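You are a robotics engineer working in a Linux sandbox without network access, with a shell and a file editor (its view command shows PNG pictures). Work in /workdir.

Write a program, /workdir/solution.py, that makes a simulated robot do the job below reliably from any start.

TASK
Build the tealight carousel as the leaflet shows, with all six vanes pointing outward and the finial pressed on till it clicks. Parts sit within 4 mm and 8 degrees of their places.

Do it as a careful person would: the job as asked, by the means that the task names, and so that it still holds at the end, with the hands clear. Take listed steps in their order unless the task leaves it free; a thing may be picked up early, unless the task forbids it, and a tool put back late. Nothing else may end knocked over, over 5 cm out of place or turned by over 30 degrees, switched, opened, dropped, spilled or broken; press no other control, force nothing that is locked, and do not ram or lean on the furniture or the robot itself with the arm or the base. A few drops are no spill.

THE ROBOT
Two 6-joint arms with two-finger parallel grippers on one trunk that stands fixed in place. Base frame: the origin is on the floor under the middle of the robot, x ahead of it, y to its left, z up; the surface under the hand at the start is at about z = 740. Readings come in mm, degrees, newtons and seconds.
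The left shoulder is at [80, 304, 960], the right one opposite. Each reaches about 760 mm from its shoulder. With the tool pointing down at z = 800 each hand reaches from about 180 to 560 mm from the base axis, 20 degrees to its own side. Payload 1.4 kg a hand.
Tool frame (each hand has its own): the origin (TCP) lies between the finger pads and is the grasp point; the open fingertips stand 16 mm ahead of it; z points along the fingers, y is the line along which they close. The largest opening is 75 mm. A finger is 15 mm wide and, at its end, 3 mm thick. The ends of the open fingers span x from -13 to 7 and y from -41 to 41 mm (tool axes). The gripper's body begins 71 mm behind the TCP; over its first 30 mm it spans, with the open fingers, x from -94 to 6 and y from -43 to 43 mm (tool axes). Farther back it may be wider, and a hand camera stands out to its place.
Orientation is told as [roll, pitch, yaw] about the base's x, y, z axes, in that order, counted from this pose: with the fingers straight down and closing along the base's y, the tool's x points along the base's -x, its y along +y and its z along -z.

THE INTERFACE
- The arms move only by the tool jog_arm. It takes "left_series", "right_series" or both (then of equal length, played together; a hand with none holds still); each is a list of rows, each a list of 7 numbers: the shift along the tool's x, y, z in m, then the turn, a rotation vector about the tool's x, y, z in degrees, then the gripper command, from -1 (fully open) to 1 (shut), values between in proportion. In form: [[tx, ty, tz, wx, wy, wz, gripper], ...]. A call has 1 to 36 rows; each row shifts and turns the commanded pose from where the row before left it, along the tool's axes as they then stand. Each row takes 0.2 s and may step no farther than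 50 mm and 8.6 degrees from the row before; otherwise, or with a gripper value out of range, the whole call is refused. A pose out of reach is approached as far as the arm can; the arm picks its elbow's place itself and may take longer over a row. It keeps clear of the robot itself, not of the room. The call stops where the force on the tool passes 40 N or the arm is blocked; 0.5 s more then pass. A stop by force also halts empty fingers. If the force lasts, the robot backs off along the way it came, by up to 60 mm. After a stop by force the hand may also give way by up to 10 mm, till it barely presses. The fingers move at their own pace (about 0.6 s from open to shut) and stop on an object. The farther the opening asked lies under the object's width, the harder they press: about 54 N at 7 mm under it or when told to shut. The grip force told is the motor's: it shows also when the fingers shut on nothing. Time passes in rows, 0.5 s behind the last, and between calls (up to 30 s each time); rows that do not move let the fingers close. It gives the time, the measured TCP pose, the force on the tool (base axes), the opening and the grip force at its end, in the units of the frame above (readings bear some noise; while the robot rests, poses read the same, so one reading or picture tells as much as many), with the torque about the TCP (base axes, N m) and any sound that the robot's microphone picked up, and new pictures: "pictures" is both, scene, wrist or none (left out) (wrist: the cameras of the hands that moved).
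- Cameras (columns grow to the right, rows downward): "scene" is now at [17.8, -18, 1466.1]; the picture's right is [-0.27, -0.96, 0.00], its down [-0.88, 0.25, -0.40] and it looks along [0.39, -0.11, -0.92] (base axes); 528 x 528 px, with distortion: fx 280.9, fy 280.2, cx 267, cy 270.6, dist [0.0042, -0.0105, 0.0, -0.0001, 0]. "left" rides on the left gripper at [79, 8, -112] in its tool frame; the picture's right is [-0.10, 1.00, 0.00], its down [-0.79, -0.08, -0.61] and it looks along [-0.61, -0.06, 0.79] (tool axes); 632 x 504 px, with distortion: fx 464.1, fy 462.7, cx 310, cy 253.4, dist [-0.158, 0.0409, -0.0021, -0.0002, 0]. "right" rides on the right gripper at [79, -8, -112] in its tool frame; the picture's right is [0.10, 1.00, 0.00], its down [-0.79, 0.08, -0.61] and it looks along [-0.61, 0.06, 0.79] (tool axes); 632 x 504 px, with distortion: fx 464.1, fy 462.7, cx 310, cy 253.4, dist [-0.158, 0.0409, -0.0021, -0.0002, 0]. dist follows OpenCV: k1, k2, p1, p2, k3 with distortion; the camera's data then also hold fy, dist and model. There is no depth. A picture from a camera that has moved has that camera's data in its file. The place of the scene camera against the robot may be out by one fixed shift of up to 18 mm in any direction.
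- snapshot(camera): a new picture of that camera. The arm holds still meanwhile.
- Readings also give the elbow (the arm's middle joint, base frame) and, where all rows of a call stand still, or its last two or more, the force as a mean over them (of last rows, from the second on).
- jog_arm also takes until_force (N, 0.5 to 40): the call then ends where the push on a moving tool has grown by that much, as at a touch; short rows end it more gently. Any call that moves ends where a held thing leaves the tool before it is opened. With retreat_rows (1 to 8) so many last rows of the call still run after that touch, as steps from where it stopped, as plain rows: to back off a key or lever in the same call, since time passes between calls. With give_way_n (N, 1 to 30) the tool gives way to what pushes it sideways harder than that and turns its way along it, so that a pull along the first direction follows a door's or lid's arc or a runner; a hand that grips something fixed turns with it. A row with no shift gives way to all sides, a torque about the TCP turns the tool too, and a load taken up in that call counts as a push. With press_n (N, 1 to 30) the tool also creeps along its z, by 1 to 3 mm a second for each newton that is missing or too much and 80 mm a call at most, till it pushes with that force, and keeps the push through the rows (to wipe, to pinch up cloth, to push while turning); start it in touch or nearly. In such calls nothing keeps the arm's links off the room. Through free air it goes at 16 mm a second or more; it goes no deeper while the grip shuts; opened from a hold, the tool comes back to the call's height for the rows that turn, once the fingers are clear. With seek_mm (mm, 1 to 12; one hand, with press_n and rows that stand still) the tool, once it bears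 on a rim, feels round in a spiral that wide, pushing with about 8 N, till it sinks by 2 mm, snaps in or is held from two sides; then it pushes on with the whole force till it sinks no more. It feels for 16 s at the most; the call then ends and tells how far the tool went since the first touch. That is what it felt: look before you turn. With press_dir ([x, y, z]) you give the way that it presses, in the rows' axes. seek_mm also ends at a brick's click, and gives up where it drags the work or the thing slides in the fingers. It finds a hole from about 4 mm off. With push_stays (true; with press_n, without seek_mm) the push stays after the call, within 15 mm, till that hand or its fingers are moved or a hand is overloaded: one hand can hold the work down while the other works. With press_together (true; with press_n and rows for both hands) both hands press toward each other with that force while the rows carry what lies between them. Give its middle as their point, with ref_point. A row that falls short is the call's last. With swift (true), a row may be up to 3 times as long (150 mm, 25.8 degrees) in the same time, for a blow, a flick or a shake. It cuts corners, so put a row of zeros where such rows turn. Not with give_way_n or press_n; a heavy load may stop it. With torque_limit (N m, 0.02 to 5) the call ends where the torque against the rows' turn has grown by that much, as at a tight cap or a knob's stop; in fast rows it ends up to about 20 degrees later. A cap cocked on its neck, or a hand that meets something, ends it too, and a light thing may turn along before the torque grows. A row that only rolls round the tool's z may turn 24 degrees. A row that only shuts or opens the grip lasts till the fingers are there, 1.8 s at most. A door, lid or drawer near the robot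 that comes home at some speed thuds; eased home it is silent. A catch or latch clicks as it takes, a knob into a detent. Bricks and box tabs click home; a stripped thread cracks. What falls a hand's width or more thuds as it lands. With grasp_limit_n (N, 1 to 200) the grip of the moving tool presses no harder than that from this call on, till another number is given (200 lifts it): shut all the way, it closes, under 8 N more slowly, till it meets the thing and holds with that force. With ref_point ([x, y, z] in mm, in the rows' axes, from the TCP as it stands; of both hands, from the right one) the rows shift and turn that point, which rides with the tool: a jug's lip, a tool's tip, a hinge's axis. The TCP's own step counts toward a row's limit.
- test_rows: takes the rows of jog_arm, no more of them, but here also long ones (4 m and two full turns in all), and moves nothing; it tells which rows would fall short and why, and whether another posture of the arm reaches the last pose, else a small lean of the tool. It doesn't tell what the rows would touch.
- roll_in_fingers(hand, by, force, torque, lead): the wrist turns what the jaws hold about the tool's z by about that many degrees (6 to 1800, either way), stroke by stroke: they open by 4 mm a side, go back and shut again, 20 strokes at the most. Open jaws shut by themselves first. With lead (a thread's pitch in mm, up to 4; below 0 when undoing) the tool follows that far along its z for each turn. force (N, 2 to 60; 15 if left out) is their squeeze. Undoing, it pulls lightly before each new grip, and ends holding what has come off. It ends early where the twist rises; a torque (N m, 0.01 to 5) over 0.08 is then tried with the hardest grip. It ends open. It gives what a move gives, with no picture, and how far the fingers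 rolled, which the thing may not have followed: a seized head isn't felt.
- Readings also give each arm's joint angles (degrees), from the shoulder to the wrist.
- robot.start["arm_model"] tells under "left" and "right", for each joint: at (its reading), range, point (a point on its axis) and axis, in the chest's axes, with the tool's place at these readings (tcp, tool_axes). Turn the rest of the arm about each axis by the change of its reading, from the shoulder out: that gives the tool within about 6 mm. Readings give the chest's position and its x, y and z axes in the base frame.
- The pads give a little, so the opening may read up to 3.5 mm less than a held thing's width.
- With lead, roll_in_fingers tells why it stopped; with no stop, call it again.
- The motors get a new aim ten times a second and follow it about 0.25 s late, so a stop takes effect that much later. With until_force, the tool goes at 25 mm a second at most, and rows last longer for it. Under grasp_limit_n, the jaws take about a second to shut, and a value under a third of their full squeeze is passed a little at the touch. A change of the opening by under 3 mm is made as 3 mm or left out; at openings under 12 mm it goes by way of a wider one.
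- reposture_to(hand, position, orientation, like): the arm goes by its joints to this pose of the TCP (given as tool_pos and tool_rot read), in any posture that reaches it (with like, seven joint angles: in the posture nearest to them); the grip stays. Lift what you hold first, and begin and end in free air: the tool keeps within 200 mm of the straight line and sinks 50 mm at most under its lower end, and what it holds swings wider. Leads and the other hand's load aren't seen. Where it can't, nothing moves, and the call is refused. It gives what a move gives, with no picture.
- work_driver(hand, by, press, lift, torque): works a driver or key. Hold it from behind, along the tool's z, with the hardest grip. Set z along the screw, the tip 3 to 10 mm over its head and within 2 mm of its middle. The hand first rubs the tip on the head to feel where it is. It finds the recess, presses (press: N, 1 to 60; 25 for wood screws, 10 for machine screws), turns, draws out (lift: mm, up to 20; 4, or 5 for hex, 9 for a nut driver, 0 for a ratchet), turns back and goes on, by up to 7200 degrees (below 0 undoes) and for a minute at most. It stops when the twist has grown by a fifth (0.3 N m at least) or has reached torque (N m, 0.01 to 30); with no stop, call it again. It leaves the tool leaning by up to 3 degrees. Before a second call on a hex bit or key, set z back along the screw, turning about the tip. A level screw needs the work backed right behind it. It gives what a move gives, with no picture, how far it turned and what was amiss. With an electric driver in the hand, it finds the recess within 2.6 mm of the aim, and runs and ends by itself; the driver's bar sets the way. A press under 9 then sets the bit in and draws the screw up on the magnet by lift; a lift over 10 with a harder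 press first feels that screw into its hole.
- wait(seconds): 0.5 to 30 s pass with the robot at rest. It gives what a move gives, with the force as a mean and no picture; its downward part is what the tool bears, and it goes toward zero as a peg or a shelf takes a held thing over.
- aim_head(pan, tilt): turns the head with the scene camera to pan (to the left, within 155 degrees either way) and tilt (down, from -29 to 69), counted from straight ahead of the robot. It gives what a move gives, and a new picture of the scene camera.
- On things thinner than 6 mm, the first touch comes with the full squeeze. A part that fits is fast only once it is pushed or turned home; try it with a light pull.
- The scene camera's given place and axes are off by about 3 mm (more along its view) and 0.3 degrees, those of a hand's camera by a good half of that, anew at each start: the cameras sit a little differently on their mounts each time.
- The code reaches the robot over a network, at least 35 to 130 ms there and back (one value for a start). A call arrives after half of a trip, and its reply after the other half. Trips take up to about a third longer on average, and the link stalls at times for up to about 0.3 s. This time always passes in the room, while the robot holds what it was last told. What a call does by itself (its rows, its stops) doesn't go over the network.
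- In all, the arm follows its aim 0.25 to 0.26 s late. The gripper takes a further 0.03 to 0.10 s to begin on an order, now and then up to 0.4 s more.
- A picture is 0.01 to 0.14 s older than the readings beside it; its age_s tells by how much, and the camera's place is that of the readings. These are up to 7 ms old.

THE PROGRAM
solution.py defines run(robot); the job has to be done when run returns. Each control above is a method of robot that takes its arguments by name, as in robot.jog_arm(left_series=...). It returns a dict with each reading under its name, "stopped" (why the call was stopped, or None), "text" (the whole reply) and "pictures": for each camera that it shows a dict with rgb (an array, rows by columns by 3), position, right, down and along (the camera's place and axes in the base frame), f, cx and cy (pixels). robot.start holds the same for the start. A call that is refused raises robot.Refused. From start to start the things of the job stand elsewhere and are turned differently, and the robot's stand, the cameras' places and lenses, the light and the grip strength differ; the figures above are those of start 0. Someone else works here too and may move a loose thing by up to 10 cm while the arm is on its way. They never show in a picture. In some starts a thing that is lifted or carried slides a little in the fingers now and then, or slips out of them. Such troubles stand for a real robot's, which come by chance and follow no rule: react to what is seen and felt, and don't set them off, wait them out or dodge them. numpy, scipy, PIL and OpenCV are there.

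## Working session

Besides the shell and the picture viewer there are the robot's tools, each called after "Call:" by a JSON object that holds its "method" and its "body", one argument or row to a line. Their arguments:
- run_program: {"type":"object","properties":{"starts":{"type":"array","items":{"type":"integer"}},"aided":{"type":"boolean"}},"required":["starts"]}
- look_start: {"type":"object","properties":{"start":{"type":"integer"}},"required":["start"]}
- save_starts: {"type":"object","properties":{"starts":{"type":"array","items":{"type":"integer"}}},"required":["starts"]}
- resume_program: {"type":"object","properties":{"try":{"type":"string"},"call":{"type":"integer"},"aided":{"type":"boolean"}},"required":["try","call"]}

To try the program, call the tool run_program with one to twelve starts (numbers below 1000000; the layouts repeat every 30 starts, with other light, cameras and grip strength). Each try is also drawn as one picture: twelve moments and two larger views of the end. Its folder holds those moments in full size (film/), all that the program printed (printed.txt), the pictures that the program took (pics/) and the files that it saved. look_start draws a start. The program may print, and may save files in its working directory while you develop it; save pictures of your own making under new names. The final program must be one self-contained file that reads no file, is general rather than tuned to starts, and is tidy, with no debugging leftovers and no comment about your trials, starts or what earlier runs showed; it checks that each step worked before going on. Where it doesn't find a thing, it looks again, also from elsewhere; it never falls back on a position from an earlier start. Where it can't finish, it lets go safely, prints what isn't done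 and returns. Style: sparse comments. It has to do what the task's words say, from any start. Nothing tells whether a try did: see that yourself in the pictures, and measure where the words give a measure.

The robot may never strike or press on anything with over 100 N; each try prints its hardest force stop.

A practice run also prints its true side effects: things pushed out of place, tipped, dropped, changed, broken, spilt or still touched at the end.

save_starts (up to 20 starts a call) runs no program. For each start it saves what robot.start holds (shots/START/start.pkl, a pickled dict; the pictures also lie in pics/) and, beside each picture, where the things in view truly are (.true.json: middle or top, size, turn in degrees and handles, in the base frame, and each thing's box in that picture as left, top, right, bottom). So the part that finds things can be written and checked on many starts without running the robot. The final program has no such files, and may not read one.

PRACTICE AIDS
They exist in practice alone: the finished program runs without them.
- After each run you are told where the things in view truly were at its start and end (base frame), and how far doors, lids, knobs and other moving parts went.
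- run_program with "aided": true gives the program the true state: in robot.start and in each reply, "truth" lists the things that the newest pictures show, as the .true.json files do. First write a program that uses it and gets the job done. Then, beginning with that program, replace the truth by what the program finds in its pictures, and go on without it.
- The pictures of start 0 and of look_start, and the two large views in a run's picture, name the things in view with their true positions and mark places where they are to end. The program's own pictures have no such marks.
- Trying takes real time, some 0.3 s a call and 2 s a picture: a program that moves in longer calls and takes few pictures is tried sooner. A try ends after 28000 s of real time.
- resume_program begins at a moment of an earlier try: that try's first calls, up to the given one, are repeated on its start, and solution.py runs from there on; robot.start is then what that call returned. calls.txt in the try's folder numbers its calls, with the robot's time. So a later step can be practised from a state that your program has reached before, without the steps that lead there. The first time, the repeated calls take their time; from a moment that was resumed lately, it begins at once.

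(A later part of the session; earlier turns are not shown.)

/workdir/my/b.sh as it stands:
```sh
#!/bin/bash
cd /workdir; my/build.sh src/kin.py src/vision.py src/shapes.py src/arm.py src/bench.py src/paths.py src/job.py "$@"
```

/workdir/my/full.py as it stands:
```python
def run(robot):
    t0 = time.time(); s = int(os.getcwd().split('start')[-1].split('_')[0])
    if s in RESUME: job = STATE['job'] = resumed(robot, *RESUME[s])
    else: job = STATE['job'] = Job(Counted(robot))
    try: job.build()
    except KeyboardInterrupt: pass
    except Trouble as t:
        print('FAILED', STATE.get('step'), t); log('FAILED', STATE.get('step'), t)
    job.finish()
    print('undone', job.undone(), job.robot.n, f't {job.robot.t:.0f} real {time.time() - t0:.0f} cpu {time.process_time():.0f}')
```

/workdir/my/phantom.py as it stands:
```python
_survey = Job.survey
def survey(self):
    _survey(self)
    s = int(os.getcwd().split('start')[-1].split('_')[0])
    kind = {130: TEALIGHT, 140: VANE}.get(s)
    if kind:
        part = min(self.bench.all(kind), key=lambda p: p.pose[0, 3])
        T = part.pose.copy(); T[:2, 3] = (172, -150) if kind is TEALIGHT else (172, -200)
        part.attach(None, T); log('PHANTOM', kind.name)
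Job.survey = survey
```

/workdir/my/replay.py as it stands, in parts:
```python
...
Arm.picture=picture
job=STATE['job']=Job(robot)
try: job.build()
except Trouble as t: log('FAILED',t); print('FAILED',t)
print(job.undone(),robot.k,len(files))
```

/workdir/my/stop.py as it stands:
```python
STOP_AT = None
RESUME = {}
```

Call:
{"method": "save_starts", "body": {
  "starts": [201,202,203,204,205,206,207,208,209,210,211]
}}

```text
shots/201: start.pkl, pics/000_scene.true.json, pics/000_right.true.json, pics/000_left.true.json
shots/202: start.pkl, pics/000_scene.true.json, pics/000_right.true.json, pics/000_left.true.json
shots/203: start.pkl, pics/000_scene.true.json, pics/000_right.true.json, pics/000_left.true.json
shots/204: start.pkl, pics/000_scene.true.json, pics/000_right.true.json, pics/000_left.true.json
shots/205: start.pkl, pics/000_scene.true.json, pics/000_right.true.json, pics/000_left.true.json
shots/206: start.pkl, pics/000_scene.true.json, pics/000_right.true.json, pics/000_left.true.json
shots/207: start.pkl, pics/000_scene.true.json, pics/000_right.true.json, pics/000_left.true.json
shots/208: start.pkl, pics/000_scene.true.json, pics/000_right.true.json, pics/000_left.true.json
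shots/209: start.pkl, pics/000_scene.true.json, pics/000_right.true.json, pics/000_left.true.json
shots/210: start.pkl, pics/000_scene.true.json, pics/000_right.true.json, pics/000_left.true.json
shots/211: start.pkl, pics/000_scene.true.json, pics/000_right.true.json, pics/000_left.true.json
```

```bash
cd /workdir && sed -i "s/^job=STATE\['job'\]=Job(robot)/STOP_AT=os.environ.get('STOP_AT')\njob=STATE['job']=Job(robot)/; s/^except Trouble as t: log/except KeyboardInterrupt: pass\nexcept Trouble as t: log/" my/replay.py && export STOP_AT=tealight OMP_NUM_THREADS=1 OPENBLAS_NUM_THREADS=1; seq 200 211 | xargs -P2 -I{} sh -c 'python3 my/replay.py 047_start{} >/dev/null 2>&1'; for s in $(seq 200 211); do echo "$s n=$(grep -c ' survey ' runs/rp_start$s/out.txt) $(grep -E 'STEP|DIVERGED' runs/rp_start$s/out.txt | head -1 | cut -c1-60) | $(grep -E 'found (base|turntable)' runs/rp_start$s/out.txt | cut -c7-36 | tr '\n' ' ') first: $(grep ' survey ' runs/rp_start$s/out.txt | head -1 | cut -c22-70)"; done
```

```text
200 n=7 STEP tealight 18 cpu 17 | found base [ 421. -158.] 179 [ found turntable [431. 155.] 12  first:  ['turntable', 'post', 'vane', 'finial'] ['hub', 
201 n=6 STEP tealight 15 cpu 17 | found base [ 463. -207.] -176  found turntable [474. 139.] 12  first:  ['turntable', 'beam', 'vane'] ['hub', 'post', 'p
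202 n=6 STEP tealight 16 cpu 16 | found base [ 507. -173.] -178  found turntable [533. 168.] 0   first:  ['turntable', 'beam', 'tealight', 'vane'] ['hub'
203 n=6 STEP tealight 17 cpu 14 | found base [ 483. -205.] 179 [ found turntable [496. 129.] 11  first:  ['turntable', 'beam', 'tealight', 'vane'] ['hub'
204 n=9 STEP tealight 25 cpu 26 | found base [ 507. -169.] -176  found turntable [522. 162.] 12  first:  ['turntable', 'tealight', 'vane'] ['hub', 'beam'
205 n=5 STEP tealight 13 cpu 13 | found base [ 517. -173.] 171 [ found turntable [496. 115.] 11  first:  ['turntable', 'beam', 'tealight', 'vane'] ['hub'
206 n=6 STEP tealight 15 cpu 15 | found base [ 441. -198.] 180 [ found turntable [474. 137.] 12  first:  ['turntable', 'beam', 'vane'] ['hub', 'post', 'p
207 n=6 STEP tealight 15 cpu 14 | found base [ 447. -218.] 1 [   found turntable [476. 132.] 12  first:  ['turntable', 'beam', 'vane'] ['hub', 'post', 'p
208 n=6 STEP tealight 15 cpu 13 | found base [ 455. -178.] 179 [ found turntable [486. 161.] -1  first:  ['turntable', 'beam', 'vane'] ['hub', 'post', 'p
209 n=6 STEP tealight 15 cpu 12 | found base [ 468. -181.] -180  found turntable [471. 131.] 11  first:  ['turntable', 'beam', 'vane'] ['hub', 'post', 'p
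210 n=6 STEP tealight 15 cpu 13 | found base [ 472. -203.] -177  found turntable [479. 134.] 12  first:  ['turntable', 'beam', 'vane'] ['hub', 'post', 'p
211 n=6 STEP tealight 16 cpu 13 | found base [ 454. -203.] 176 [ found turntable [498. 128.] 11  first:  ['turntable', 'beam', 'tealight', 'vane'] ['hub'
```

```bash
cd /workdir && my/b.sh my/harness.py my/stop.py my/phantom.py my/full.py && rm -rf old/src048 && cp -r src old/src048
```

```text
(no output)
```

Call:
{"method": "run_program", "body": {
  "starts": [130,140,200,199,184,192,193,189,197,198],
  "aided": true
}}

```text
start 130: the program ran to its end; ended at 1631 s after 665 calls; force stops 0; side effects: none; picture: runs/050_start130/film.png
truly, at the start (base frame, mm): carousel base middle [460.0, -205.0, 763.0], turned -90.0 degrees; tree turntable middle [480.0, 125.0, 871.0], turned -90.0 degrees; tealight middle [320.0, -40.0, 757.0], turned -90.0 degrees; tealight middle [320.0, 32.0, 757.0], turned -90.0 degrees; tealight middle [392.0, -40.0, 757.0], turned -90.0 degrees; tealight middle [392.0, 32.0, 757.0], turned -90.0 degrees; turned post middle [325.0, 105.0, 836.0], turned -90.0 degrees; turned post middle [325.0, 165.0, 836.0], turned -90.0 degrees; top beam middle [585.0, -465.0, 765.0], turned -90.0 degrees; spoked hub middle [510.0, -10.0, 767.0], turned -80.0 degrees; fan vane middle [347.0, -385.0, 769.0], turned 0.0 degrees; fan vane middle [347.0, -465.0, 769.0], turned 0.0 degrees; fan vane middle [347.0, -545.0, 769.0], turned 0.0 degrees; fan vane middle [472.0, -385.0, 769.0], turned 0.0 degrees; fan vane middle [472.0, -465.0, 769.0], turned 0.0 degrees; fan vane middle [472.0, -545.0, 769.0], turned 0.0 degrees
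truly, at the end (base frame, mm): carousel base middle [460.0, -205.0, 763.0], turned -90.0 degrees; tree turntable middle [460.0, -205.0, 876.0], turned -91.0 degrees; tealight middle [394.0, -148.0, 779.0], turned -109.0 degrees; tealight middle [395.0, -262.0, 779.0], turned -90.0 degrees; tealight middle [525.0, -149.0, 779.0], turned -120.0 degrees; tealight middle [527.0, -260.0, 779.0], turned -125.0 degrees; turned post middle [460.0, -285.0, 841.0], turned -150.0 degrees; turned post middle [460.0, -125.0, 841.0], turned -130.0 degrees; top beam middle [461.0, -205.0, 917.0], turned -90.0 degrees; spoked hub middle [460.0, -205.0, 967.0], turned -30.0 degrees; fan vane middle [523.0, -241.0, 967.0], turned -30.0 degrees; fan vane middle [460.0, -277.0, 967.0], turned -90.0 degrees; fan vane middle [523.0, -169.0, 967.0], turned 30.0 degrees; fan vane middle [461.0, -132.0, 967.0], turned 90.0 degrees; fan vane middle [397.0, -169.0, 967.0], turned 150.0 degrees; fan vane middle [397.0, -241.0, 967.0], turned -150.0 degrees
TROUBLE 113 the tealight can't be reached
VERIFY 663 [0.6  0.28 0.  ] 0.2700076541171086 -1.3360989501422296 [] [] beam [ 461. -205.] -90.0 hub [ 460. -205.] -30.0 turn [ 460. -205.] -91.0
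undone [] 665 t 1631 real 1987 cpu 279

start 140: the program ran to its end; ended at 1532 s after 619 calls; force stops 0; side effects: none; picture: runs/050_start140/film.png
truly, at the start (base frame, mm): carousel base middle [412.0, -176.0, 763.0], turned -90.0 degrees; tree turntable middle [431.0, 154.0, 871.0], turned -90.0 degrees; tealight middle [271.0, -12.0, 757.0], turned -90.0 degrees; tealight middle [271.0, 60.0, 757.0], turned -90.0 degrees; tealight middle [343.0, -11.0, 757.0], turned -90.0 degrees; tealight middle [343.0, 61.0, 757.0], turned -90.0 degrees; turned post middle [276.0, 133.0, 836.0], turned -90.0 degrees; turned post middle [276.0, 193.0, 836.0], turned -90.0 degrees; top beam middle [537.0, -436.0, 765.0], turned -90.0 degrees; spoked hub middle [461.0, 19.0, 767.0], turned -80.0 degrees; fan vane middle [298.0, -357.0, 769.0], turned 0.0 degrees; fan vane middle [299.0, -437.0, 769.0], turned 0.0 degrees; fan vane middle [299.0, -517.0, 769.0], turned 0.0 degrees; fan vane middle [423.0, -356.0, 769.0], turned 0.0 degrees; fan vane middle [424.0, -436.0, 769.0], turned 0.0 degrees; fan vane middle [424.0, -516.0, 769.0], turned 0.0 degrees
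truly, at the end (base frame, mm): carousel base middle [412.0, -176.0, 763.0], turned -90.0 degrees; tree turntable middle [411.0, -176.0, 876.0], turned -93.0 degrees; tealight middle [346.0, -233.0, 779.0], turned -138.0 degrees; tealight middle [344.0, -120.0, 779.0], turned -88.0 degrees; tealight middle [477.0, -120.0, 779.0], turned -119.0 degrees; tealight middle [478.0, -233.0, 779.0], turned -136.0 degrees; turned post middle [412.0, -256.0, 841.0], turned -139.0 degrees; turned post middle [411.0, -96.0, 841.0], turned -134.0 degrees; top beam middle [412.0, -176.0, 917.0], turned -90.0 degrees; spoked hub middle [411.0, -176.0, 967.0], turned -76.0 degrees; fan vane middle [298.0, -357.0, 769.0], turned 0.0 degrees; fan vane middle [299.0, -437.0, 769.0], turned 0.0 degrees; fan vane middle [481.0, -197.0, 968.0], turned -16.0 degrees; fan vane middle [342.0, -156.0, 967.0], turned 164.0 degrees; fan vane middle [359.0, -226.0, 965.0], turned -136.0 degrees; fan vane middle [429.0, -247.0, 966.0], turned -76.0 degrees
TROUBLE 26 the right arm was stopped: stopped in row 8 (right hand): the held thing left the tool; the commanded pose is now the measured one
TROUBLE 44 the right arm was stopped: stopped in row 8 (right hand): the held thing left the tool; the commanded pose is now the measured one
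TROUBLE 361 the right arm was stopped: stopped in row 7 (right hand): the held thing left the tool; the commanded pose is now the measured one
TROUBLE 368 the right arm finds no way
TROUBLE 369 the right arm finds no way
TROUBLE 370 the right arm finds no way
TROUBLE 601 the right arm was stopped: out of reach
TROUBLE 603 the right arm was stopped: out of reach
TROUBLE 605 the right arm was stopped: out of reach
TROUBLE 607 the right arm was stopped: out of reach
TROUBLE 609 the right arm was stopped: out of reach
TROUBLE 611 the right arm was stopped: out of reach
TROUBLE 613 the right arm was stopped: out of reach
TROUBLE 615 the right arm was stopped: out of reach
TROUBLE 617 the right arm was stopped: out of reach
FAILED vanes the right arm was stopped: out of reach
undone ['vane: 4 of 6 in place', 'finial: 0 of 1 in place'] 619 t 1532 real 1787 cpu 308

start 200: the program ran to its end; ended at 1686 s after 715 calls; force stops 0; side effects: none; picture: runs/050_start200/film.png
truly, at the start (base frame, mm): carousel base middle [411.0, -176.0, 763.0], turned -90.0 degrees; tree turntable middle [431.0, 154.0, 871.0], turned -90.0 degrees; tealight middle [271.0, -12.0, 757.0], turned -90.0 degrees; tealight middle [271.0, 60.0, 757.0], turned -90.0 degrees; tealight middle [343.0, -12.0, 757.0], turned -90.0 degrees; tealight middle [343.0, 60.0, 757.0], turned -90.0 degrees; turned post middle [276.0, 133.0, 836.0], turned -90.0 degrees; turned post middle [276.0, 193.0, 836.0], turned -90.0 degrees; top beam middle [537.0, -436.0, 765.0], turned -90.0 degrees; spoked hub middle [461.0, 19.0, 767.0], turned -80.0 degrees; fan vane middle [298.0, -357.0, 769.0], turned 0.0 degrees; fan vane middle [298.0, -437.0, 769.0], turned 0.0 degrees; fan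 vane middle [299.0, -517.0, 769.0], turned 0.0 degrees; fan vane middle [423.0, -356.0, 769.0], turned 0.0 degrees; fan vane middle [423.0, -436.0, 769.0], turned 0.0 degrees; fan vane middle [424.0, -516.0, 769.0], turned 0.0 degrees
truly, at the end (base frame, mm): carousel base middle [411.0, -176.0, 763.0], turned -90.0 degrees; tree turntable middle [411.0, -177.0, 876.0], turned -91.0 degrees; tealight middle [345.0, -232.0, 779.0], turned -129.0 degrees; tealight middle [345.0, -120.0, 779.0], turned -80.0 degrees; tealight middle [478.0, -121.0, 779.0], turned -118.0 degrees; tealight middle [477.0, -233.0, 779.0], turned -124.0 degrees; turned post middle [412.0, -256.0, 841.0], turned -139.0 degrees; turned post middle [412.0, -96.0, 841.0], turned -131.0 degrees; top beam middle [411.0, -176.0, 917.0], turned -90.0 degrees; spoked hub middle [411.0, -177.0, 967.0], turned -30.0 degrees; fan vane middle [412.0, -249.0, 967.0], turned -90.0 degrees; fan vane middle [474.0, -213.0, 967.0], turned -30.0 degrees; fan vane middle [474.0, -140.0, 967.0], turned 30.0 degrees; fan vane middle [411.0, -104.0, 967.0], turned 90.0 degrees; fan vane middle [348.0, -141.0, 967.0], turned 150.0 degrees; fan vane middle [349.0, -213.0, 967.0], turned -150.0 degrees
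VERIFY 714 [ 0.46 -0.02 -0.  ] -0.12814715033513835 -1.306698995637504 [] [] beam [ 411. -176.] -90.0 hub [ 411. -177.] -30.0 turn [ 411. -177.] -91.0
undone [] 715 t 1686 real 2028 cpu 287

start 199: the program ran to its end; ended at 1824 s after 792 calls; force stops 0; side effects: none; picture: runs/050_start199/film.png
truly, at the start (base frame, mm): carousel base middle [470.0, -43.0, 763.0], turned -89.0 degrees; tree turntable middle [484.0, 288.0, 871.0], turned -89.0 degrees; tealight middle [327.0, 120.0, 757.0], turned -89.0 degrees; tealight middle [326.0, 192.0, 757.0], turned -89.0 degrees; tealight middle [399.0, 121.0, 757.0], turned -89.0 degrees; tealight middle [398.0, 193.0, 757.0], turned -89.0 degrees; turned post middle [329.0, 265.0, 836.0], turned -89.0 degrees; turned post middle [328.0, 325.0, 836.0], turned -89.0 degrees; top beam middle [600.0, -300.0, 765.0], turned -89.0 degrees; spoked hub middle [516.0, 153.0, 767.0], turned -79.0 degrees; fan vane middle [360.0, -225.0, 769.0], turned 1.0 degrees; fan vane middle [361.0, -305.0, 769.0], turned 1.0 degrees; fan vane middle [363.0, -385.0, 769.0], turned 1.0 degrees; fan vane middle [485.0, -223.0, 769.0], turned 1.0 degrees; fan vane middle [486.0, -303.0, 769.0], turned 1.0 degrees; fan vane middle [488.0, -382.0, 769.0], turned 1.0 degrees
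truly, at the end (base frame, mm): carousel base middle [470.0, -43.0, 763.0], turned -89.0 degrees; tree turntable middle [470.0, -42.0, 876.0], turned -90.0 degrees; tealight middle [538.0, -98.0, 779.0], turned -130.0 degrees; tealight middle [403.0, 12.0, 779.0], turned -110.0 degrees; tealight middle [536.0, 13.0, 779.0], turned -89.0 degrees; tealight middle [405.0, -101.0, 779.0], turned -117.0 degrees; turned post middle [472.0, -123.0, 841.0], turned -146.0 degrees; turned post middle [469.0, 37.0, 841.0], turned -130.0 degrees; top beam middle [471.0, -43.0, 917.0], turned -89.0 degrees; spoked hub middle [470.0, -42.0, 967.0], turned -90.0 degrees; fan vane middle [470.0, -115.0, 967.0], turned -90.0 degrees; fan vane middle [533.0, -78.0, 967.0], turned -30.0 degrees; fan vane middle [533.0, -6.0, 967.0], turned 30.0 degrees; fan vane middle [407.0, -7.0, 967.0], turned 150.0 degrees; fan vane middle [470.0, 30.0, 967.0], turned 90.0 degrees; fan vane middle [408.0, -79.0, 967.0], turned -150.0 degrees
VERIFY 791 [ 0.05 -0.38  0.  ] 0.6494849325643202 -0.6739147213639001 [] [] beam [471. -43.] -89.0 hub [470. -42.] -90.0 turn [470. -42.] -90.0
undone [] 792 t 1824 real 2274 cpu 315

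start 184: the program ran to its end; ended at 1623 s after 684 calls; force stops 0; side effects: none; picture: runs/050_start184/film.png
truly, at the start (base frame, mm): carousel base middle [464.0, -127.0, 763.0], turned -89.0 degrees; tree turntable middle [480.0, 204.0, 871.0], turned -89.0 degrees; tealight middle [322.0, 37.0, 757.0], turned -89.0 degrees; tealight middle [321.0, 109.0, 757.0], turned -89.0 degrees; tealight middle [394.0, 38.0, 757.0], turned -89.0 degrees; tealight middle [393.0, 110.0, 757.0], turned -89.0 degrees; turned post middle [325.0, 182.0, 836.0], turned -89.0 degrees; turned post middle [324.0, 242.0, 836.0], turned -89.0 degrees; top beam middle [592.0, -385.0, 765.0], turned -89.0 degrees; spoked hub middle [511.0, 69.0, 767.0], turned -79.0 degrees; fan vane middle [353.0, -308.0, 769.0], turned 1.0 degrees; fan vane middle [354.0, -388.0, 769.0], turned 1.0 degrees; fan vane middle [355.0, -468.0, 769.0], turned 1.0 degrees; fan vane middle [478.0, -306.0, 769.0], turned 1.0 degrees; fan vane middle [479.0, -386.0, 769.0], turned 1.0 degrees; fan vane middle [480.0, -466.0, 769.0], turned 1.0 degrees
truly, at the end (base frame, mm): carousel base middle [464.0, -127.0, 763.0], turned -89.0 degrees; tree turntable middle [464.0, -127.0, 876.0], turned -89.0 degrees; tealight middle [530.0, -181.0, 779.0], turned -117.0 degrees; tealight middle [397.0, -72.0, 779.0], turned -107.0 degrees; tealight middle [399.0, -183.0, 779.0], turned -106.0 degrees; tealight middle [529.0, -69.0, 779.0], turned -111.0 degrees; turned post middle [465.0, -207.0, 841.0], turned -138.0 degrees; turned post middle [463.0, -47.0, 841.0], turned -110.0 degrees; top beam middle [465.0, -127.0, 917.0], turned -89.0 degrees; spoked hub middle [464.0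, -127.0, 967.0], turned -29.0 degrees; fan vane middle [465.0, -199.0, 967.0], turned -89.0 degrees; fan vane middle [528.0, -162.0, 967.0], turned -29.0 degrees; fan vane middle [527.0, -90.0, 967.0], turned 31.0 degrees; fan vane middle [463.0, -54.0, 967.0], turned 91.0 degrees; fan vane middle [401.0, -91.0, 967.0], turned 151.0 degrees; fan vane middle [402.0, -164.0, 967.0], turned -149.0 degrees
VERIFY 682 [-0.17  0.38  0.  ] 0.14215458183167584 -0.13898706693463936 [] [] beam [ 465. -127.] -89.0 hub [ 464. -127.] -29.0 turn [ 464. -127.] -89.0
undone [] 684 t 1623 real 2000 cpu 284

start 192: the program ran to its end; ended at 1736 s after 724 calls; force stops 0; side effects: none; picture: runs/050_start192/film.png
truly, at the start (base frame, mm): carousel base middle [461.0, -165.0, 763.0], turned -91.0 degrees; tree turntable middle [485.0, 165.0, 871.0], turned -91.0 degrees; tealight middle [323.0, 2.0, 757.0], turned -91.0 degrees; tealight middle [324.0, 74.0, 757.0], turned -91.0 degrees; tealight middle [395.0, 1.0, 757.0], turned -91.0 degrees; tealight middle [396.0, 73.0, 757.0], turned -91.0 degrees; turned post middle [330.0, 147.0, 836.0], turned -91.0 degrees; turned post middle [331.0, 207.0, 836.0], turned -91.0 degrees; top beam middle [583.0, -426.0, 765.0], turned -91.0 degrees; spoked hub middle [514.0, 30.0, 767.0], turned -81.0 degrees; fan vane middle [346.0, -343.0, 769.0], turned -1.0 degrees; fan vane middle [345.0, -423.0, 769.0], turned -1.0 degrees; fan vane middle [344.0, -503.0, 769.0], turned -1.0 degrees; fan vane middle [471.0, -345.0, 769.0], turned -1.0 degrees; fan vane middle [470.0, -425.0, 769.0], turned -1.0 degrees; fan vane middle [469.0, -505.0, 769.0], turned -1.0 degrees
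truly, at the end (base frame, mm): carousel base middle [462.0, -165.0, 763.0], turned -91.0 degrees; tree turntable middle [461.0, -165.0, 876.0], turned -91.0 degrees; tealight middle [529.0, -108.0, 779.0], turned -123.0 degrees; tealight middle [395.0, -219.0, 779.0], turned -83.0 degrees; tealight middle [528.0, -221.0, 779.0], turned -123.0 degrees; tealight middle [396.0, -108.0, 779.0], turned -102.0 degrees; turned post middle [461.0, -245.0, 841.0], turned -142.0 degrees; turned post middle [462.0, -85.0, 841.0], turned -113.0 degrees; top beam middle [462.0, -165.0, 917.0], turned -91.0 degrees; spoked hub middle [462.0, -165.0, 967.0], turned -30.0 degrees; fan vane middle [461.0, -238.0, 967.0], turned -90.0 degrees; fan vane middle [524.0, -202.0, 967.0], turned -30.0 degrees; fan vane middle [525.0, -130.0, 967.0], turned 30.0 degrees; fan vane middle [462.0, -93.0, 967.0], turned 90.0 degrees; fan vane middle [399.0, -129.0, 967.0], turned 150.0 degrees; fan vane middle [398.0, -201.0, 967.0], turned -150.0 degrees
TROUBLE 590 the left arm finds no way
VERIFY 723 [ 0.16  0.42 -0.  ] -0.5323918138387853 -0.7565456720884498 [] [] beam [ 462. -165.] -91.0 hub [ 462. -165.] -30.0 turn [ 461. -165.] -91.0
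undone [] 724 t 1736 real 2157 cpu 335

start 193: the program ran to its end; ended at 1723 s after 736 calls; force stops 0; side effects: none; picture: runs/050_start193/film.png
truly, at the start (base frame, mm): carousel base middle [513.0, -204.0, 763.0], turned -90.0 degrees; tree turntable middle [535.0, 126.0, 871.0], turned -90.0 degrees; tealight middle [374.0, -38.0, 757.0], turned -90.0 degrees; tealight middle [374.0, 34.0, 757.0], turned -90.0 degrees; tealight middle [446.0, -39.0, 757.0], turned -90.0 degrees; tealight middle [446.0, 33.0, 757.0], turned -90.0 degrees; turned post middle [380.0, 107.0, 836.0], turned -90.0 degrees; turned post middle [380.0, 167.0, 836.0], turned -90.0 degrees; top beam middle [637.0, -464.0, 765.0], turned -90.0 degrees; spoked hub middle [564.0, -9.0, 767.0], turned -80.0 degrees; fan vane middle [399.0, -383.0, 769.0], turned 0.0 degrees; fan vane middle [399.0, -463.0, 769.0], turned 0.0 degrees; fan vane middle [399.0, -543.0, 769.0], turned 0.0 degrees; fan vane middle [524.0, -384.0, 769.0], turned 0.0 degrees; fan vane middle [524.0, -464.0, 769.0], turned 0.0 degrees; fan vane middle [524.0, -544.0, 769.0], turned 0.0 degrees
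truly, at the end (base frame, mm): carousel base middle [513.0, -204.0, 763.0], turned -90.0 degrees; tree turntable middle [514.0, -203.0, 876.0], turned -90.0 degrees; tealight middle [579.0, -148.0, 779.0], turned -112.0 degrees; tealight middle [447.0, -260.0, 779.0], turned -93.0 degrees; tealight middle [448.0, -148.0, 779.0], turned -101.0 degrees; tealight middle [579.0, -259.0, 779.0], turned -120.0 degrees; turned post middle [513.0, -284.0, 841.0], turned -137.0 degrees; turned post middle [514.0, -124.0, 841.0], turned -132.0 degrees; top beam middle [514.0, -204.0, 917.0], turned -90.0 degrees; spoked hub middle [514.0, -204.0, 967.0], turned -30.0 degrees; fan vane middle [451.0, -167.0, 967.0], turned 150.0 degrees; fan vane middle [577.0, -240.0, 967.0], turned -30.0 degrees; fan vane middle [577.0, -167.0, 967.0], turned 30.0 degrees; fan vane middle [514.0, -131.0, 967.0], turned 90.0 degrees; fan vane middle [451.0, -240.0, 967.0], turned -150.0 degrees; fan vane middle [514.0, -276.0, 967.0], turned -90.0 degrees
AGAIN 535 ['vane'] 1 -203.3050806741159
VERIFY 734 [-0.09 -0.4   0.  ] 0.3732033727884527 -0.47060803802082773 [] [] beam [ 514. -204.] -90.0 hub [ 514. -204.] -30.0 turn [ 514. -203.] -90.0
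undone [] 736 t 1723 real 2224 cpu 302

start 189: the program ran to its end; ended at 1540 s after 659 calls; force stops 0; side effects: none; picture: runs/050_start189/film.png
truly, at the start (base frame, mm): carousel base middle [517.0, -186.0, 763.0], turned -89.0 degrees; tree turntable middle [533.0, 144.0, 871.0], turned -89.0 degrees; tealight middle [375.0, -23.0, 757.0], turned -89.0 degrees; tealight middle [374.0, 49.0, 757.0], turned -89.0 degrees; tealight middle [447.0, -22.0, 757.0], turned -89.0 degrees; tealight middle [446.0, 50.0, 757.0], turned -89.0 degrees; turned post middle [379.0, 122.0, 836.0], turned -89.0 degrees; turned post middle [378.0, 182.0, 836.0], turned -89.0 degrees; top beam middle [645.0, -445.0, 765.0], turned -89.0 degrees; spoked hub middle [565.0, 9.0, 767.0], turned -79.0 degrees; fan vane middle [405.0, -368.0, 769.0], turned 1.0 degrees; fan vane middle [406.0, -448.0, 769.0], turned 1.0 degrees; fan vane middle [407.0, -528.0, 769.0], turned 1.0 degrees; fan vane middle [530.0, -366.0, 769.0], turned 1.0 degrees; fan vane middle [531.0, -446.0, 769.0], turned 1.0 degrees; fan vane middle [532.0, -526.0, 769.0], turned 1.0 degrees
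truly, at the end (base frame, mm): carousel base middle [517.0, -186.0, 763.0], turned -89.0 degrees; tree turntable middle [517.0, -186.0, 876.0], turned -90.0 degrees; tealight middle [450.0, -130.0, 779.0], turned -97.0 degrees; tealight middle [583.0, -130.0, 779.0], turned -141.0 degrees; tealight middle [452.0, -243.0, 779.0], turned -100.0 degrees; tealight middle [585.0, -241.0, 779.0], turned -117.0 degrees; turned post middle [518.0, -266.0, 841.0], turned -140.0 degrees; turned post middle [516.0, -106.0, 841.0], turned -132.0 degrees; top beam middle [517.0, -187.0, 917.0], turned -90.0 degrees; spoked hub middle [517.0, -186.0, 967.0], turned -29.0 degrees; fan vane middle [518.0, -259.0, 967.0], turned -89.0 degrees; fan vane middle [455.0, -223.0, 967.0], turned -149.0 degrees; fan vane middle [580.0, -150.0, 967.0], turned 31.0 degrees; fan vane middle [516.0, -114.0, 967.0], turned 91.0 degrees; fan vane middle [454.0, -151.0, 967.0], turned 151.0 degrees; fan vane middle [580.0, -222.0, 967.0], turned -29.0 degrees
TROUBLE 15 the tealight is not where it was
VERIFY 658 [ 0.42 -0.44 -0.  ] -0.2503530264236815 -1.3478062770251995 [] [] beam [ 517. -187.] -90.0 hub [ 517. -186.] -29.0 turn [ 517. -186.] -90.0
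undone [] 659 t 1540 real 1930 cpu 297

start 197: the program ran to its end; ended at 1513 s after 635 calls; force stops 0; side effects: none; picture: runs/050_start197/film.png
truly, at the start (base frame, mm): carousel base middle [460.0, -205.0, 763.0], turned -90.0 degrees; tree turntable middle [480.0, 125.0, 871.0], turned -90.0 degrees; tealight middle [320.0, -40.0, 757.0], turned -90.0 degrees; tealight middle [320.0, 32.0, 757.0], turned -90.0 degrees; tealight middle [392.0, -40.0, 757.0], turned -90.0 degrees; tealight middle [392.0, 32.0, 757.0], turned -90.0 degrees; turned post middle [325.0, 105.0, 836.0], turned -90.0 degrees; turned post middle [325.0, 165.0, 836.0], turned -90.0 degrees; top beam middle [585.0, -465.0, 765.0], turned -90.0 degrees; spoked hub middle [510.0, -10.0, 767.0], turned -80.0 degrees; fan vane middle [347.0, -385.0, 769.0], turned 0.0 degrees; fan vane middle [347.0, -465.0, 769.0], turned 0.0 degrees; fan vane middle [347.0, -545.0, 769.0], turned 0.0 degrees; fan vane middle [472.0, -385.0, 769.0], turned 0.0 degrees; fan vane middle [472.0, -465.0, 769.0], turned 0.0 degrees; fan vane middle [472.0, -545.0, 769.0], turned 0.0 degrees
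truly, at the end (base frame, mm): carousel base middle [460.0, -205.0, 763.0], turned -90.0 degrees; tree turntable middle [460.0, -205.0, 876.0], turned -89.0 degrees; tealight middle [394.0, -149.0, 779.0], turned -103.0 degrees; tealight middle [394.0, -260.0, 779.0], turned -99.0 degrees; tealight middle [525.0, -148.0, 779.0], turned -110.0 degrees; tealight middle [527.0, -260.0, 779.0], turned -124.0 degrees; turned post middle [460.0, -285.0, 841.0], turned -152.0 degrees; turned post middle [460.0, -125.0, 841.0], turned -132.0 degrees; top beam middle [460.0, -205.0, 917.0], turned -90.0 degrees; spoked hub middle [460.0, -205.0, 967.0], turned -30.0 degrees; fan vane middle [460.0, -278.0, 967.0], turned -90.0 degrees; fan vane middle [523.0, -242.0, 967.0], turned -30.0 degrees; fan vane middle [523.0, -169.0, 967.0], turned 30.0 degrees; fan vane middle [460.0, -133.0, 967.0], turned 90.0 degrees; fan vane middle [397.0, -169.0, 967.0], turned 150.0 degrees; fan vane middle [397.0, -242.0, 967.0], turned -150.0 degrees
AGAIN 518 ['vane'] 1 -321.8617467849344
VERIFY 632 [0.46 0.78 0.  ] -0.11264921151882845 0.9068752557350308 [] [] beam [ 460. -205.] -90.0 hub [ 460. -205.] -30.0 turn [ 460. -205.] -89.0
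undone [] 635 t 1513 real 1906 cpu 288

start 198: the program ran to its end; ended at 1440 s after 603 calls; force stops 0; side effects: none; picture: runs/050_start198/film.png
truly, at the start (base frame, mm): carousel base middle [460.0, -205.0, 763.0], turned -90.0 degrees; tree turntable middle [480.0, 125.0, 871.0], turned -90.0 degrees; tealight middle [320.0, -40.0, 757.0], turned -90.0 degrees; tealight middle [320.0, 32.0, 757.0], turned -90.0 degrees; tealight middle [392.0, -40.0, 757.0], turned -90.0 degrees; tealight middle [392.0, 32.0, 757.0], turned -90.0 degrees; turned post middle [325.0, 105.0, 836.0], turned -90.0 degrees; turned post middle [325.0, 165.0, 836.0], turned -90.0 degrees; top beam middle [585.0, -465.0, 765.0], turned -90.0 degrees; spoked hub middle [510.0, -10.0, 767.0], turned -80.0 degrees; fan vane middle [347.0, -385.0, 769.0], turned 0.0 degrees; fan vane middle [347.0, -465.0, 769.0], turned 0.0 degrees; fan vane middle [347.0, -545.0, 769.0], turned 0.0 degrees; fan vane middle [472.0, -385.0, 769.0], turned 0.0 degrees; fan vane middle [472.0, -465.0, 769.0], turned 0.0 degrees; fan vane middle [472.0, -545.0, 769.0], turned 0.0 degrees
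truly, at the end (base frame, mm): carousel base middle [460.0, -205.0, 763.0], turned -90.0 degrees; tree turntable middle [460.0, -205.0, 876.0], turned -91.0 degrees; tealight middle [526.0, -261.0, 779.0], turned -136.0 degrees; tealight middle [393.0, -261.0, 779.0], turned -100.0 degrees; tealight middle [525.0, -150.0, 779.0], turned -114.0 degrees; tealight middle [394.0, -149.0, 779.0], turned -110.0 degrees; turned post middle [460.0, -285.0, 841.0], turned -144.0 degrees; turned post middle [460.0, -125.0, 841.0], turned -128.0 degrees; top beam middle [460.0, -204.0, 917.0], turned -90.0 degrees; spoked hub middle [460.0, -204.0, 967.0], turned -30.0 degrees; fan vane middle [460.0, -277.0, 967.0], turned -90.0 degrees; fan vane middle [523.0, -241.0, 967.0], turned -30.0 degrees; fan vane middle [523.0, -168.0, 967.0], turned 30.0 degrees; fan vane middle [460.0, -132.0, 967.0], turned 90.0 degrees; fan vane middle [397.0, -168.0, 967.0], turned 150.0 degrees; fan vane middle [397.0, -241.0, 967.0], turned -150.0 degrees
VERIFY 602 [ 0.52 -0.61 -0.  ] -0.034615015519477765 -1.6341187953286749 [] [] beam [ 460. -204.] -90.0 hub [ 460. -204.] -30.0 turn [ 460. -205.] -91.0
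undone [] 603 t 1440 real 1756 cpu 262
```

```bash
cd /workdir && ls && ls runs | tail -30 && wc -l src/*.py && tail -80 runs/050_start140/out.txt | cut -c1-220
```

```text
my
old
out.txt
pics
runs
shots
solution.py
src
start0
047_start204
047_start205
047_start206
047_start207
047_start208
047_start209
047_start210
047_start211
050_start130
050_start140
050_start184
050_start189
050_start192
050_start193
050_start197
050_start198
050_start199
050_start200
rp_start200
rp_start201
rp_start202
rp_start203
rp_start204
rp_start205
rp_start206
rp_start207
rp_start208
rp_start209
rp_start210
rp_start211
   213 src/arm.py
   456 src/bench.py
   804 src/job.py
   157 src/kin.py
     9 src/main.py
   108 src/paths.py
   193 src/shapes.py
   413 src/vision.py
  2353 total
  look 533 r 713/793 d=1.1mm,0.1° 0.3s
      reach [-1.46  1.02 -0.04]
      reach [ 0.2  -2.   -0.47]
      reach [ 0.78 -1.4   0.23]
      reach [-0.64 -0.04  0.56]
  look 538 r 620/729 d=1.0mm,0.2° 0.2s
    opening 11.9 [ 0.31 -0.77 -0.1 ] 
  look 541 r 602/657 d=1.3mm,0.1° held 0.70/54 [ 0.2 -0.   0.7  0.  -0.1  0. ] 3.4s
  look 545 r 808/862 d=7.0mm,0.6° l 1130/1557 d=4.3mm,0.3° held 0.76/143 [ 0.3 -0.  -0.3 -0.1  0.1  0. ] holder15:0.02/93 vane16:0.01/191 1.6s
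    hover off [ 3.48 -6.92 42.85] tilt [-0.31  0.5 ] yaw 0.4 2 
      reach [-0.51 -0.49 -1.73]
      reach [0.73 0.73 1.71]
      reach [-0.11 -0.54 -0.52]
  look 550 r 805/874 d=0.7mm,0.1° l 1132/1513 d=0.1mm,0.1° held 0.80/144 [ 0.1 -0.   0.1 -0.1 -0.1  0. ] holder15:0.01/89 vane16:0.00/152 0.7s
    poised 15.6 off [-0.49 -0.11 22.28] tilt [0.26 0.21] yaw 0.2 [ 0.   0.  15.6] 
    tap [ 0.11  0.02 -2.57] [-0.2  0.6 -0.4] 
  look 553 r 758/824 d=0.3mm,0.1° l 1086/1487 d=0.1mm,0.0° held 0.79/139 [ 0.  -0.   0.  -0.1 -0.1 -0. ] holder15:0.06/93 vane16:0.00/156 1.0s
    seen 15.6 off [ 0.3   0.08 13.39] tilt [0.03 0.16] yaw -0.2 [ 0.   0.  15.6] 
    sink [-0.33 -0.21  3.86] [-3.3  1.2 -0.3] 
    sink [ 0.1   0.49 -0.4 ] [0.  0.2 0.9] 
  look 557 r 706/764 d=0.7mm,0.1° l 1085/1542 d=0.1mm,0.0° held 0.70/98 [-0.1 -0.   0.2 -0.   0.   0. ] holder15:0.08/89 vane16:0.01/197 4.7s
    sunk off [-0.27 -0.15  0.22] tilt [0.12 0.17] yaw 0.1 
  look 561 r 1008/1090 d=0.9mm,0.1° l 1203/1603 d=0.1mm,0.1° holder15:0.02/82 vane16:0.00/152 0.8s
 END off [ 0.17 -0.27 -0.05] tilt [2.48 0.29] yaw -0.0 (np.float64(0.9343065693430657), np.int64(274)) beam [ 412. -177.] -90.0 hub [ 412. -177.] -16.0 turn [ 412. -176.] -92.0 [561 t=1397]
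 GRASP vane right 20.0 0.25 [561 t=1397]
  look 564 r 1067/1157 d=3.4mm,0.1° 0.5s
  look 566 r 966/1088 d=0.9mm,0.2° 0.9s
      reach [ 1.19 -0.7  -1.02]
      reach [-0.3  -0.41  0.52]
  look 569 r 856/975 d=0.4mm,0.1° 0.4s
    opening 11.9 [0.19 0.15 0.04] 
  look 572 r 835/883 d=1.0mm,0.1° held 0.83/77 [ 0.4  0.   0.7 -0.1 -0.5  0.1] 0.4s
  look 577 r 790/968 d=6.6mm,0.6° l 1901/2163 d=3.7mm,0.3° held 0.81/195 [-0.3 -0.  -0.2  0.   0.5 -0.1] vane16:0.03/33 1.5s
    hover off [-3.74 -5.83 43.6 ] tilt [-0.09  0.46] yaw 0.8 2 
      reach [-0.73  0.18  1.81]
      reach [ 0.35  1.12 -0.03]
  look 581 r 877/1067 d=0.4mm,0.2° l 1883/2147 d=0.1mm,0.0° held 0.76/187 [-0.1 -0.   0.1 -0.  -0.1 -0. ] vane16:0.00/32 0.8s
    poised 15.6 off [-1.07 -0.62 21.35] tilt [0.08 0.2 ] yaw 0.1 [ 0.   0.  15.6] 
    tap [ 0.07  1.74 -3.19] [ 0.   1.9 -0.1] 
  look 584 r 981/1128 d=0.6mm,0.2° l 1892/2111 d=0.2mm,0.0° held 0.73/173 [ 0.2 -0.   0.  -0.  -0.2 -0. ] vane16:0.00/27 3.7s
    seen 15.6 off [ 0.07  0.3  12.47] tilt [0.24 0.1 ] yaw -0.8 [ 0.   0.  15.6] 
    sink [0.12 1.03 4.19] [-1.4 -2.4 -2.7] 
    sink [ 0.6   1.5  -0.53] [-3.3 -0.9 -1.5] 
  look 588 r 1064/1218 d=0.3mm,0.1° l 1827/2058 d=0.0mm,0.0° held 0.67/122 [-0.2  0.  -0.1 -0.   0.   0. ] vane16:0.00/30 4.0s
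    sunk off [ 0.25 -0.04 -0.46] tilt [-0.48  0.3 ] yaw -1.8 
 STEER [-0.03 -0.44 -0.  ] -62.05 off [ 0.25 -0.04 -0.46] tilt [-0.48  0.3 ] yaw -1.8 beam [ 412. -177.] -90.0 hub [ 412. -176.] -14.0 turn [ 412. -176.] -92.0 
  look 592 r 1057/1195 d=3.8mm,0.3° l 1819/2081 d=0.1mm,0.0° held 0.92/116 [ 0.3  0.   0.1 -0.1 -0.3  0. ] vane16:0.00/26 1.6s
 STEER [ 0.03 -2.64 -0.  ] -3.96 off [ 0.18 -0.09  1.7 ] tilt [-0.14  0.4 ] yaw -5.3 beam [ 412. -175.] -90.0 hub [ 411. -174.] -72.0 turn [ 411. -175.] -92.0 
  look 595 r 1090/1250 d=0.5mm,0.0° l 1842/2082 d=0.1mm,0.0° held 0.83/113 [ 0.1 -0.   0.  -0.  -0.1 -0. ] 1.7s
 STEER [ 0.16 -1.76 -0.  ] -0.04 off [ 0.2  -0.09  1.64] tilt [-0.26  0.54] yaw -5.2 beam [ 412. -176.] -90.0 hub [ 411. -175.] -76.0 turn [ 411. -176.] -93.0 
  look 599 r 1082/1249 d=0.9mm,0.2° l 1889/2180 d=0.1mm,0.0° vane16:0.00/27 1.6s
 END off [ 0.22 -0.26  0.74] tilt [ 3.27 -0.5 ] yaw -0.2 (np.float64(0.7360594795539034), np.int64(269)) beam [ 412. -176.] -90.0 hub [ 411. -176.] -76.0 turn [ 411. -176.] -93.0 [599 t=1495]
 GRASP vane right 0.0 0.17 [599 t=1495]
  text 601 right hand out of reach, approached as far as the arm can: row 29 (row 29: the arm would meet the robot's body; short by 7.0 mm and 1.0 degrees)
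 TROUBLE the right arm was stopped: out of reach [601 t=1507]
 GRASP vane right 0.0 0.17 [601 t=1507]
  text 603 right hand out of reach, approached as far as the arm can: row 1 (row 1: the arm would meet the robot's body; short by 7.0 mm and 1.0 degrees)
 TROUBLE the right arm was stopped: out of reach [603 t=1509]
 GRASP vane right 0.0 0.17 [603 t=1509]
  text 605 right hand out of reach, approached as far as the arm can: row 1 (row 1: the arm would meet the robot's body; short by 4.0 mm and 1.0 degrees)
 TROUBLE the right arm was stopped: out of reach [605 t=1510]
 GRASP vane right 0.0 0.17 [605 t=1510]
  text 607 right hand out of reach, approached as far as the arm can: row 1 (row 1: the arm would meet the robot's body; short by 6.0 mm and 1.0 degrees)
 TROUBLE the right arm was stopped: out of reach [607 t=1512]
 GRASP vane right 0.0 0.17 [607 t=1512]
  text 609 right hand out of reach, approached as far as the arm can: row 1 (row 1: the arm would meet the robot's body; short by 7.0 mm and 1.0 degrees)
 TROUBLE the right arm was stopped: out of reach [609 t=1514]
 GRASP vane right 0.0 0.17 [609 t=1514]
  text 611 right hand out of reach, approached as far as the arm can: row 1 (row 1: the arm would meet the robot's body; short by 5.0 mm and 1.0 degrees)
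 TROUBLE the right arm was stopped: out of reach [611 t=1516]
 GRASP vane right 0.0 0.17 [611 t=1516]
  text 613 right hand out of reach, approached as far as the arm can: row 1 (row 1: the arm would meet the robot's body; short by 6.0 mm and 1.0 degrees)
 TROUBLE the right arm was stopped: out of reach [613 t=1518]
 GRASP vane right 0.0 0.17 [613 t=1518]
  text 615 right hand out of reach, approached as far as the arm can: row 1 (row 1: the arm would meet the robot's body; short by 5.0 mm and 1.0 degrees)
 TROUBLE the right arm was stopped: out of reach [615 t=1520]
 GRASP vane right 0.0 0.17 [615 t=1520]
  text 617 right hand out of reach, approached as far as the arm can: row 1 (row 1: the arm would meet the robot's body; short by 6.0 mm and 1.0 degrees)
 TROUBLE the right arm was stopped: out of reach [617 t=1521]
FAILED vanes the right arm was stopped: out of reach
```

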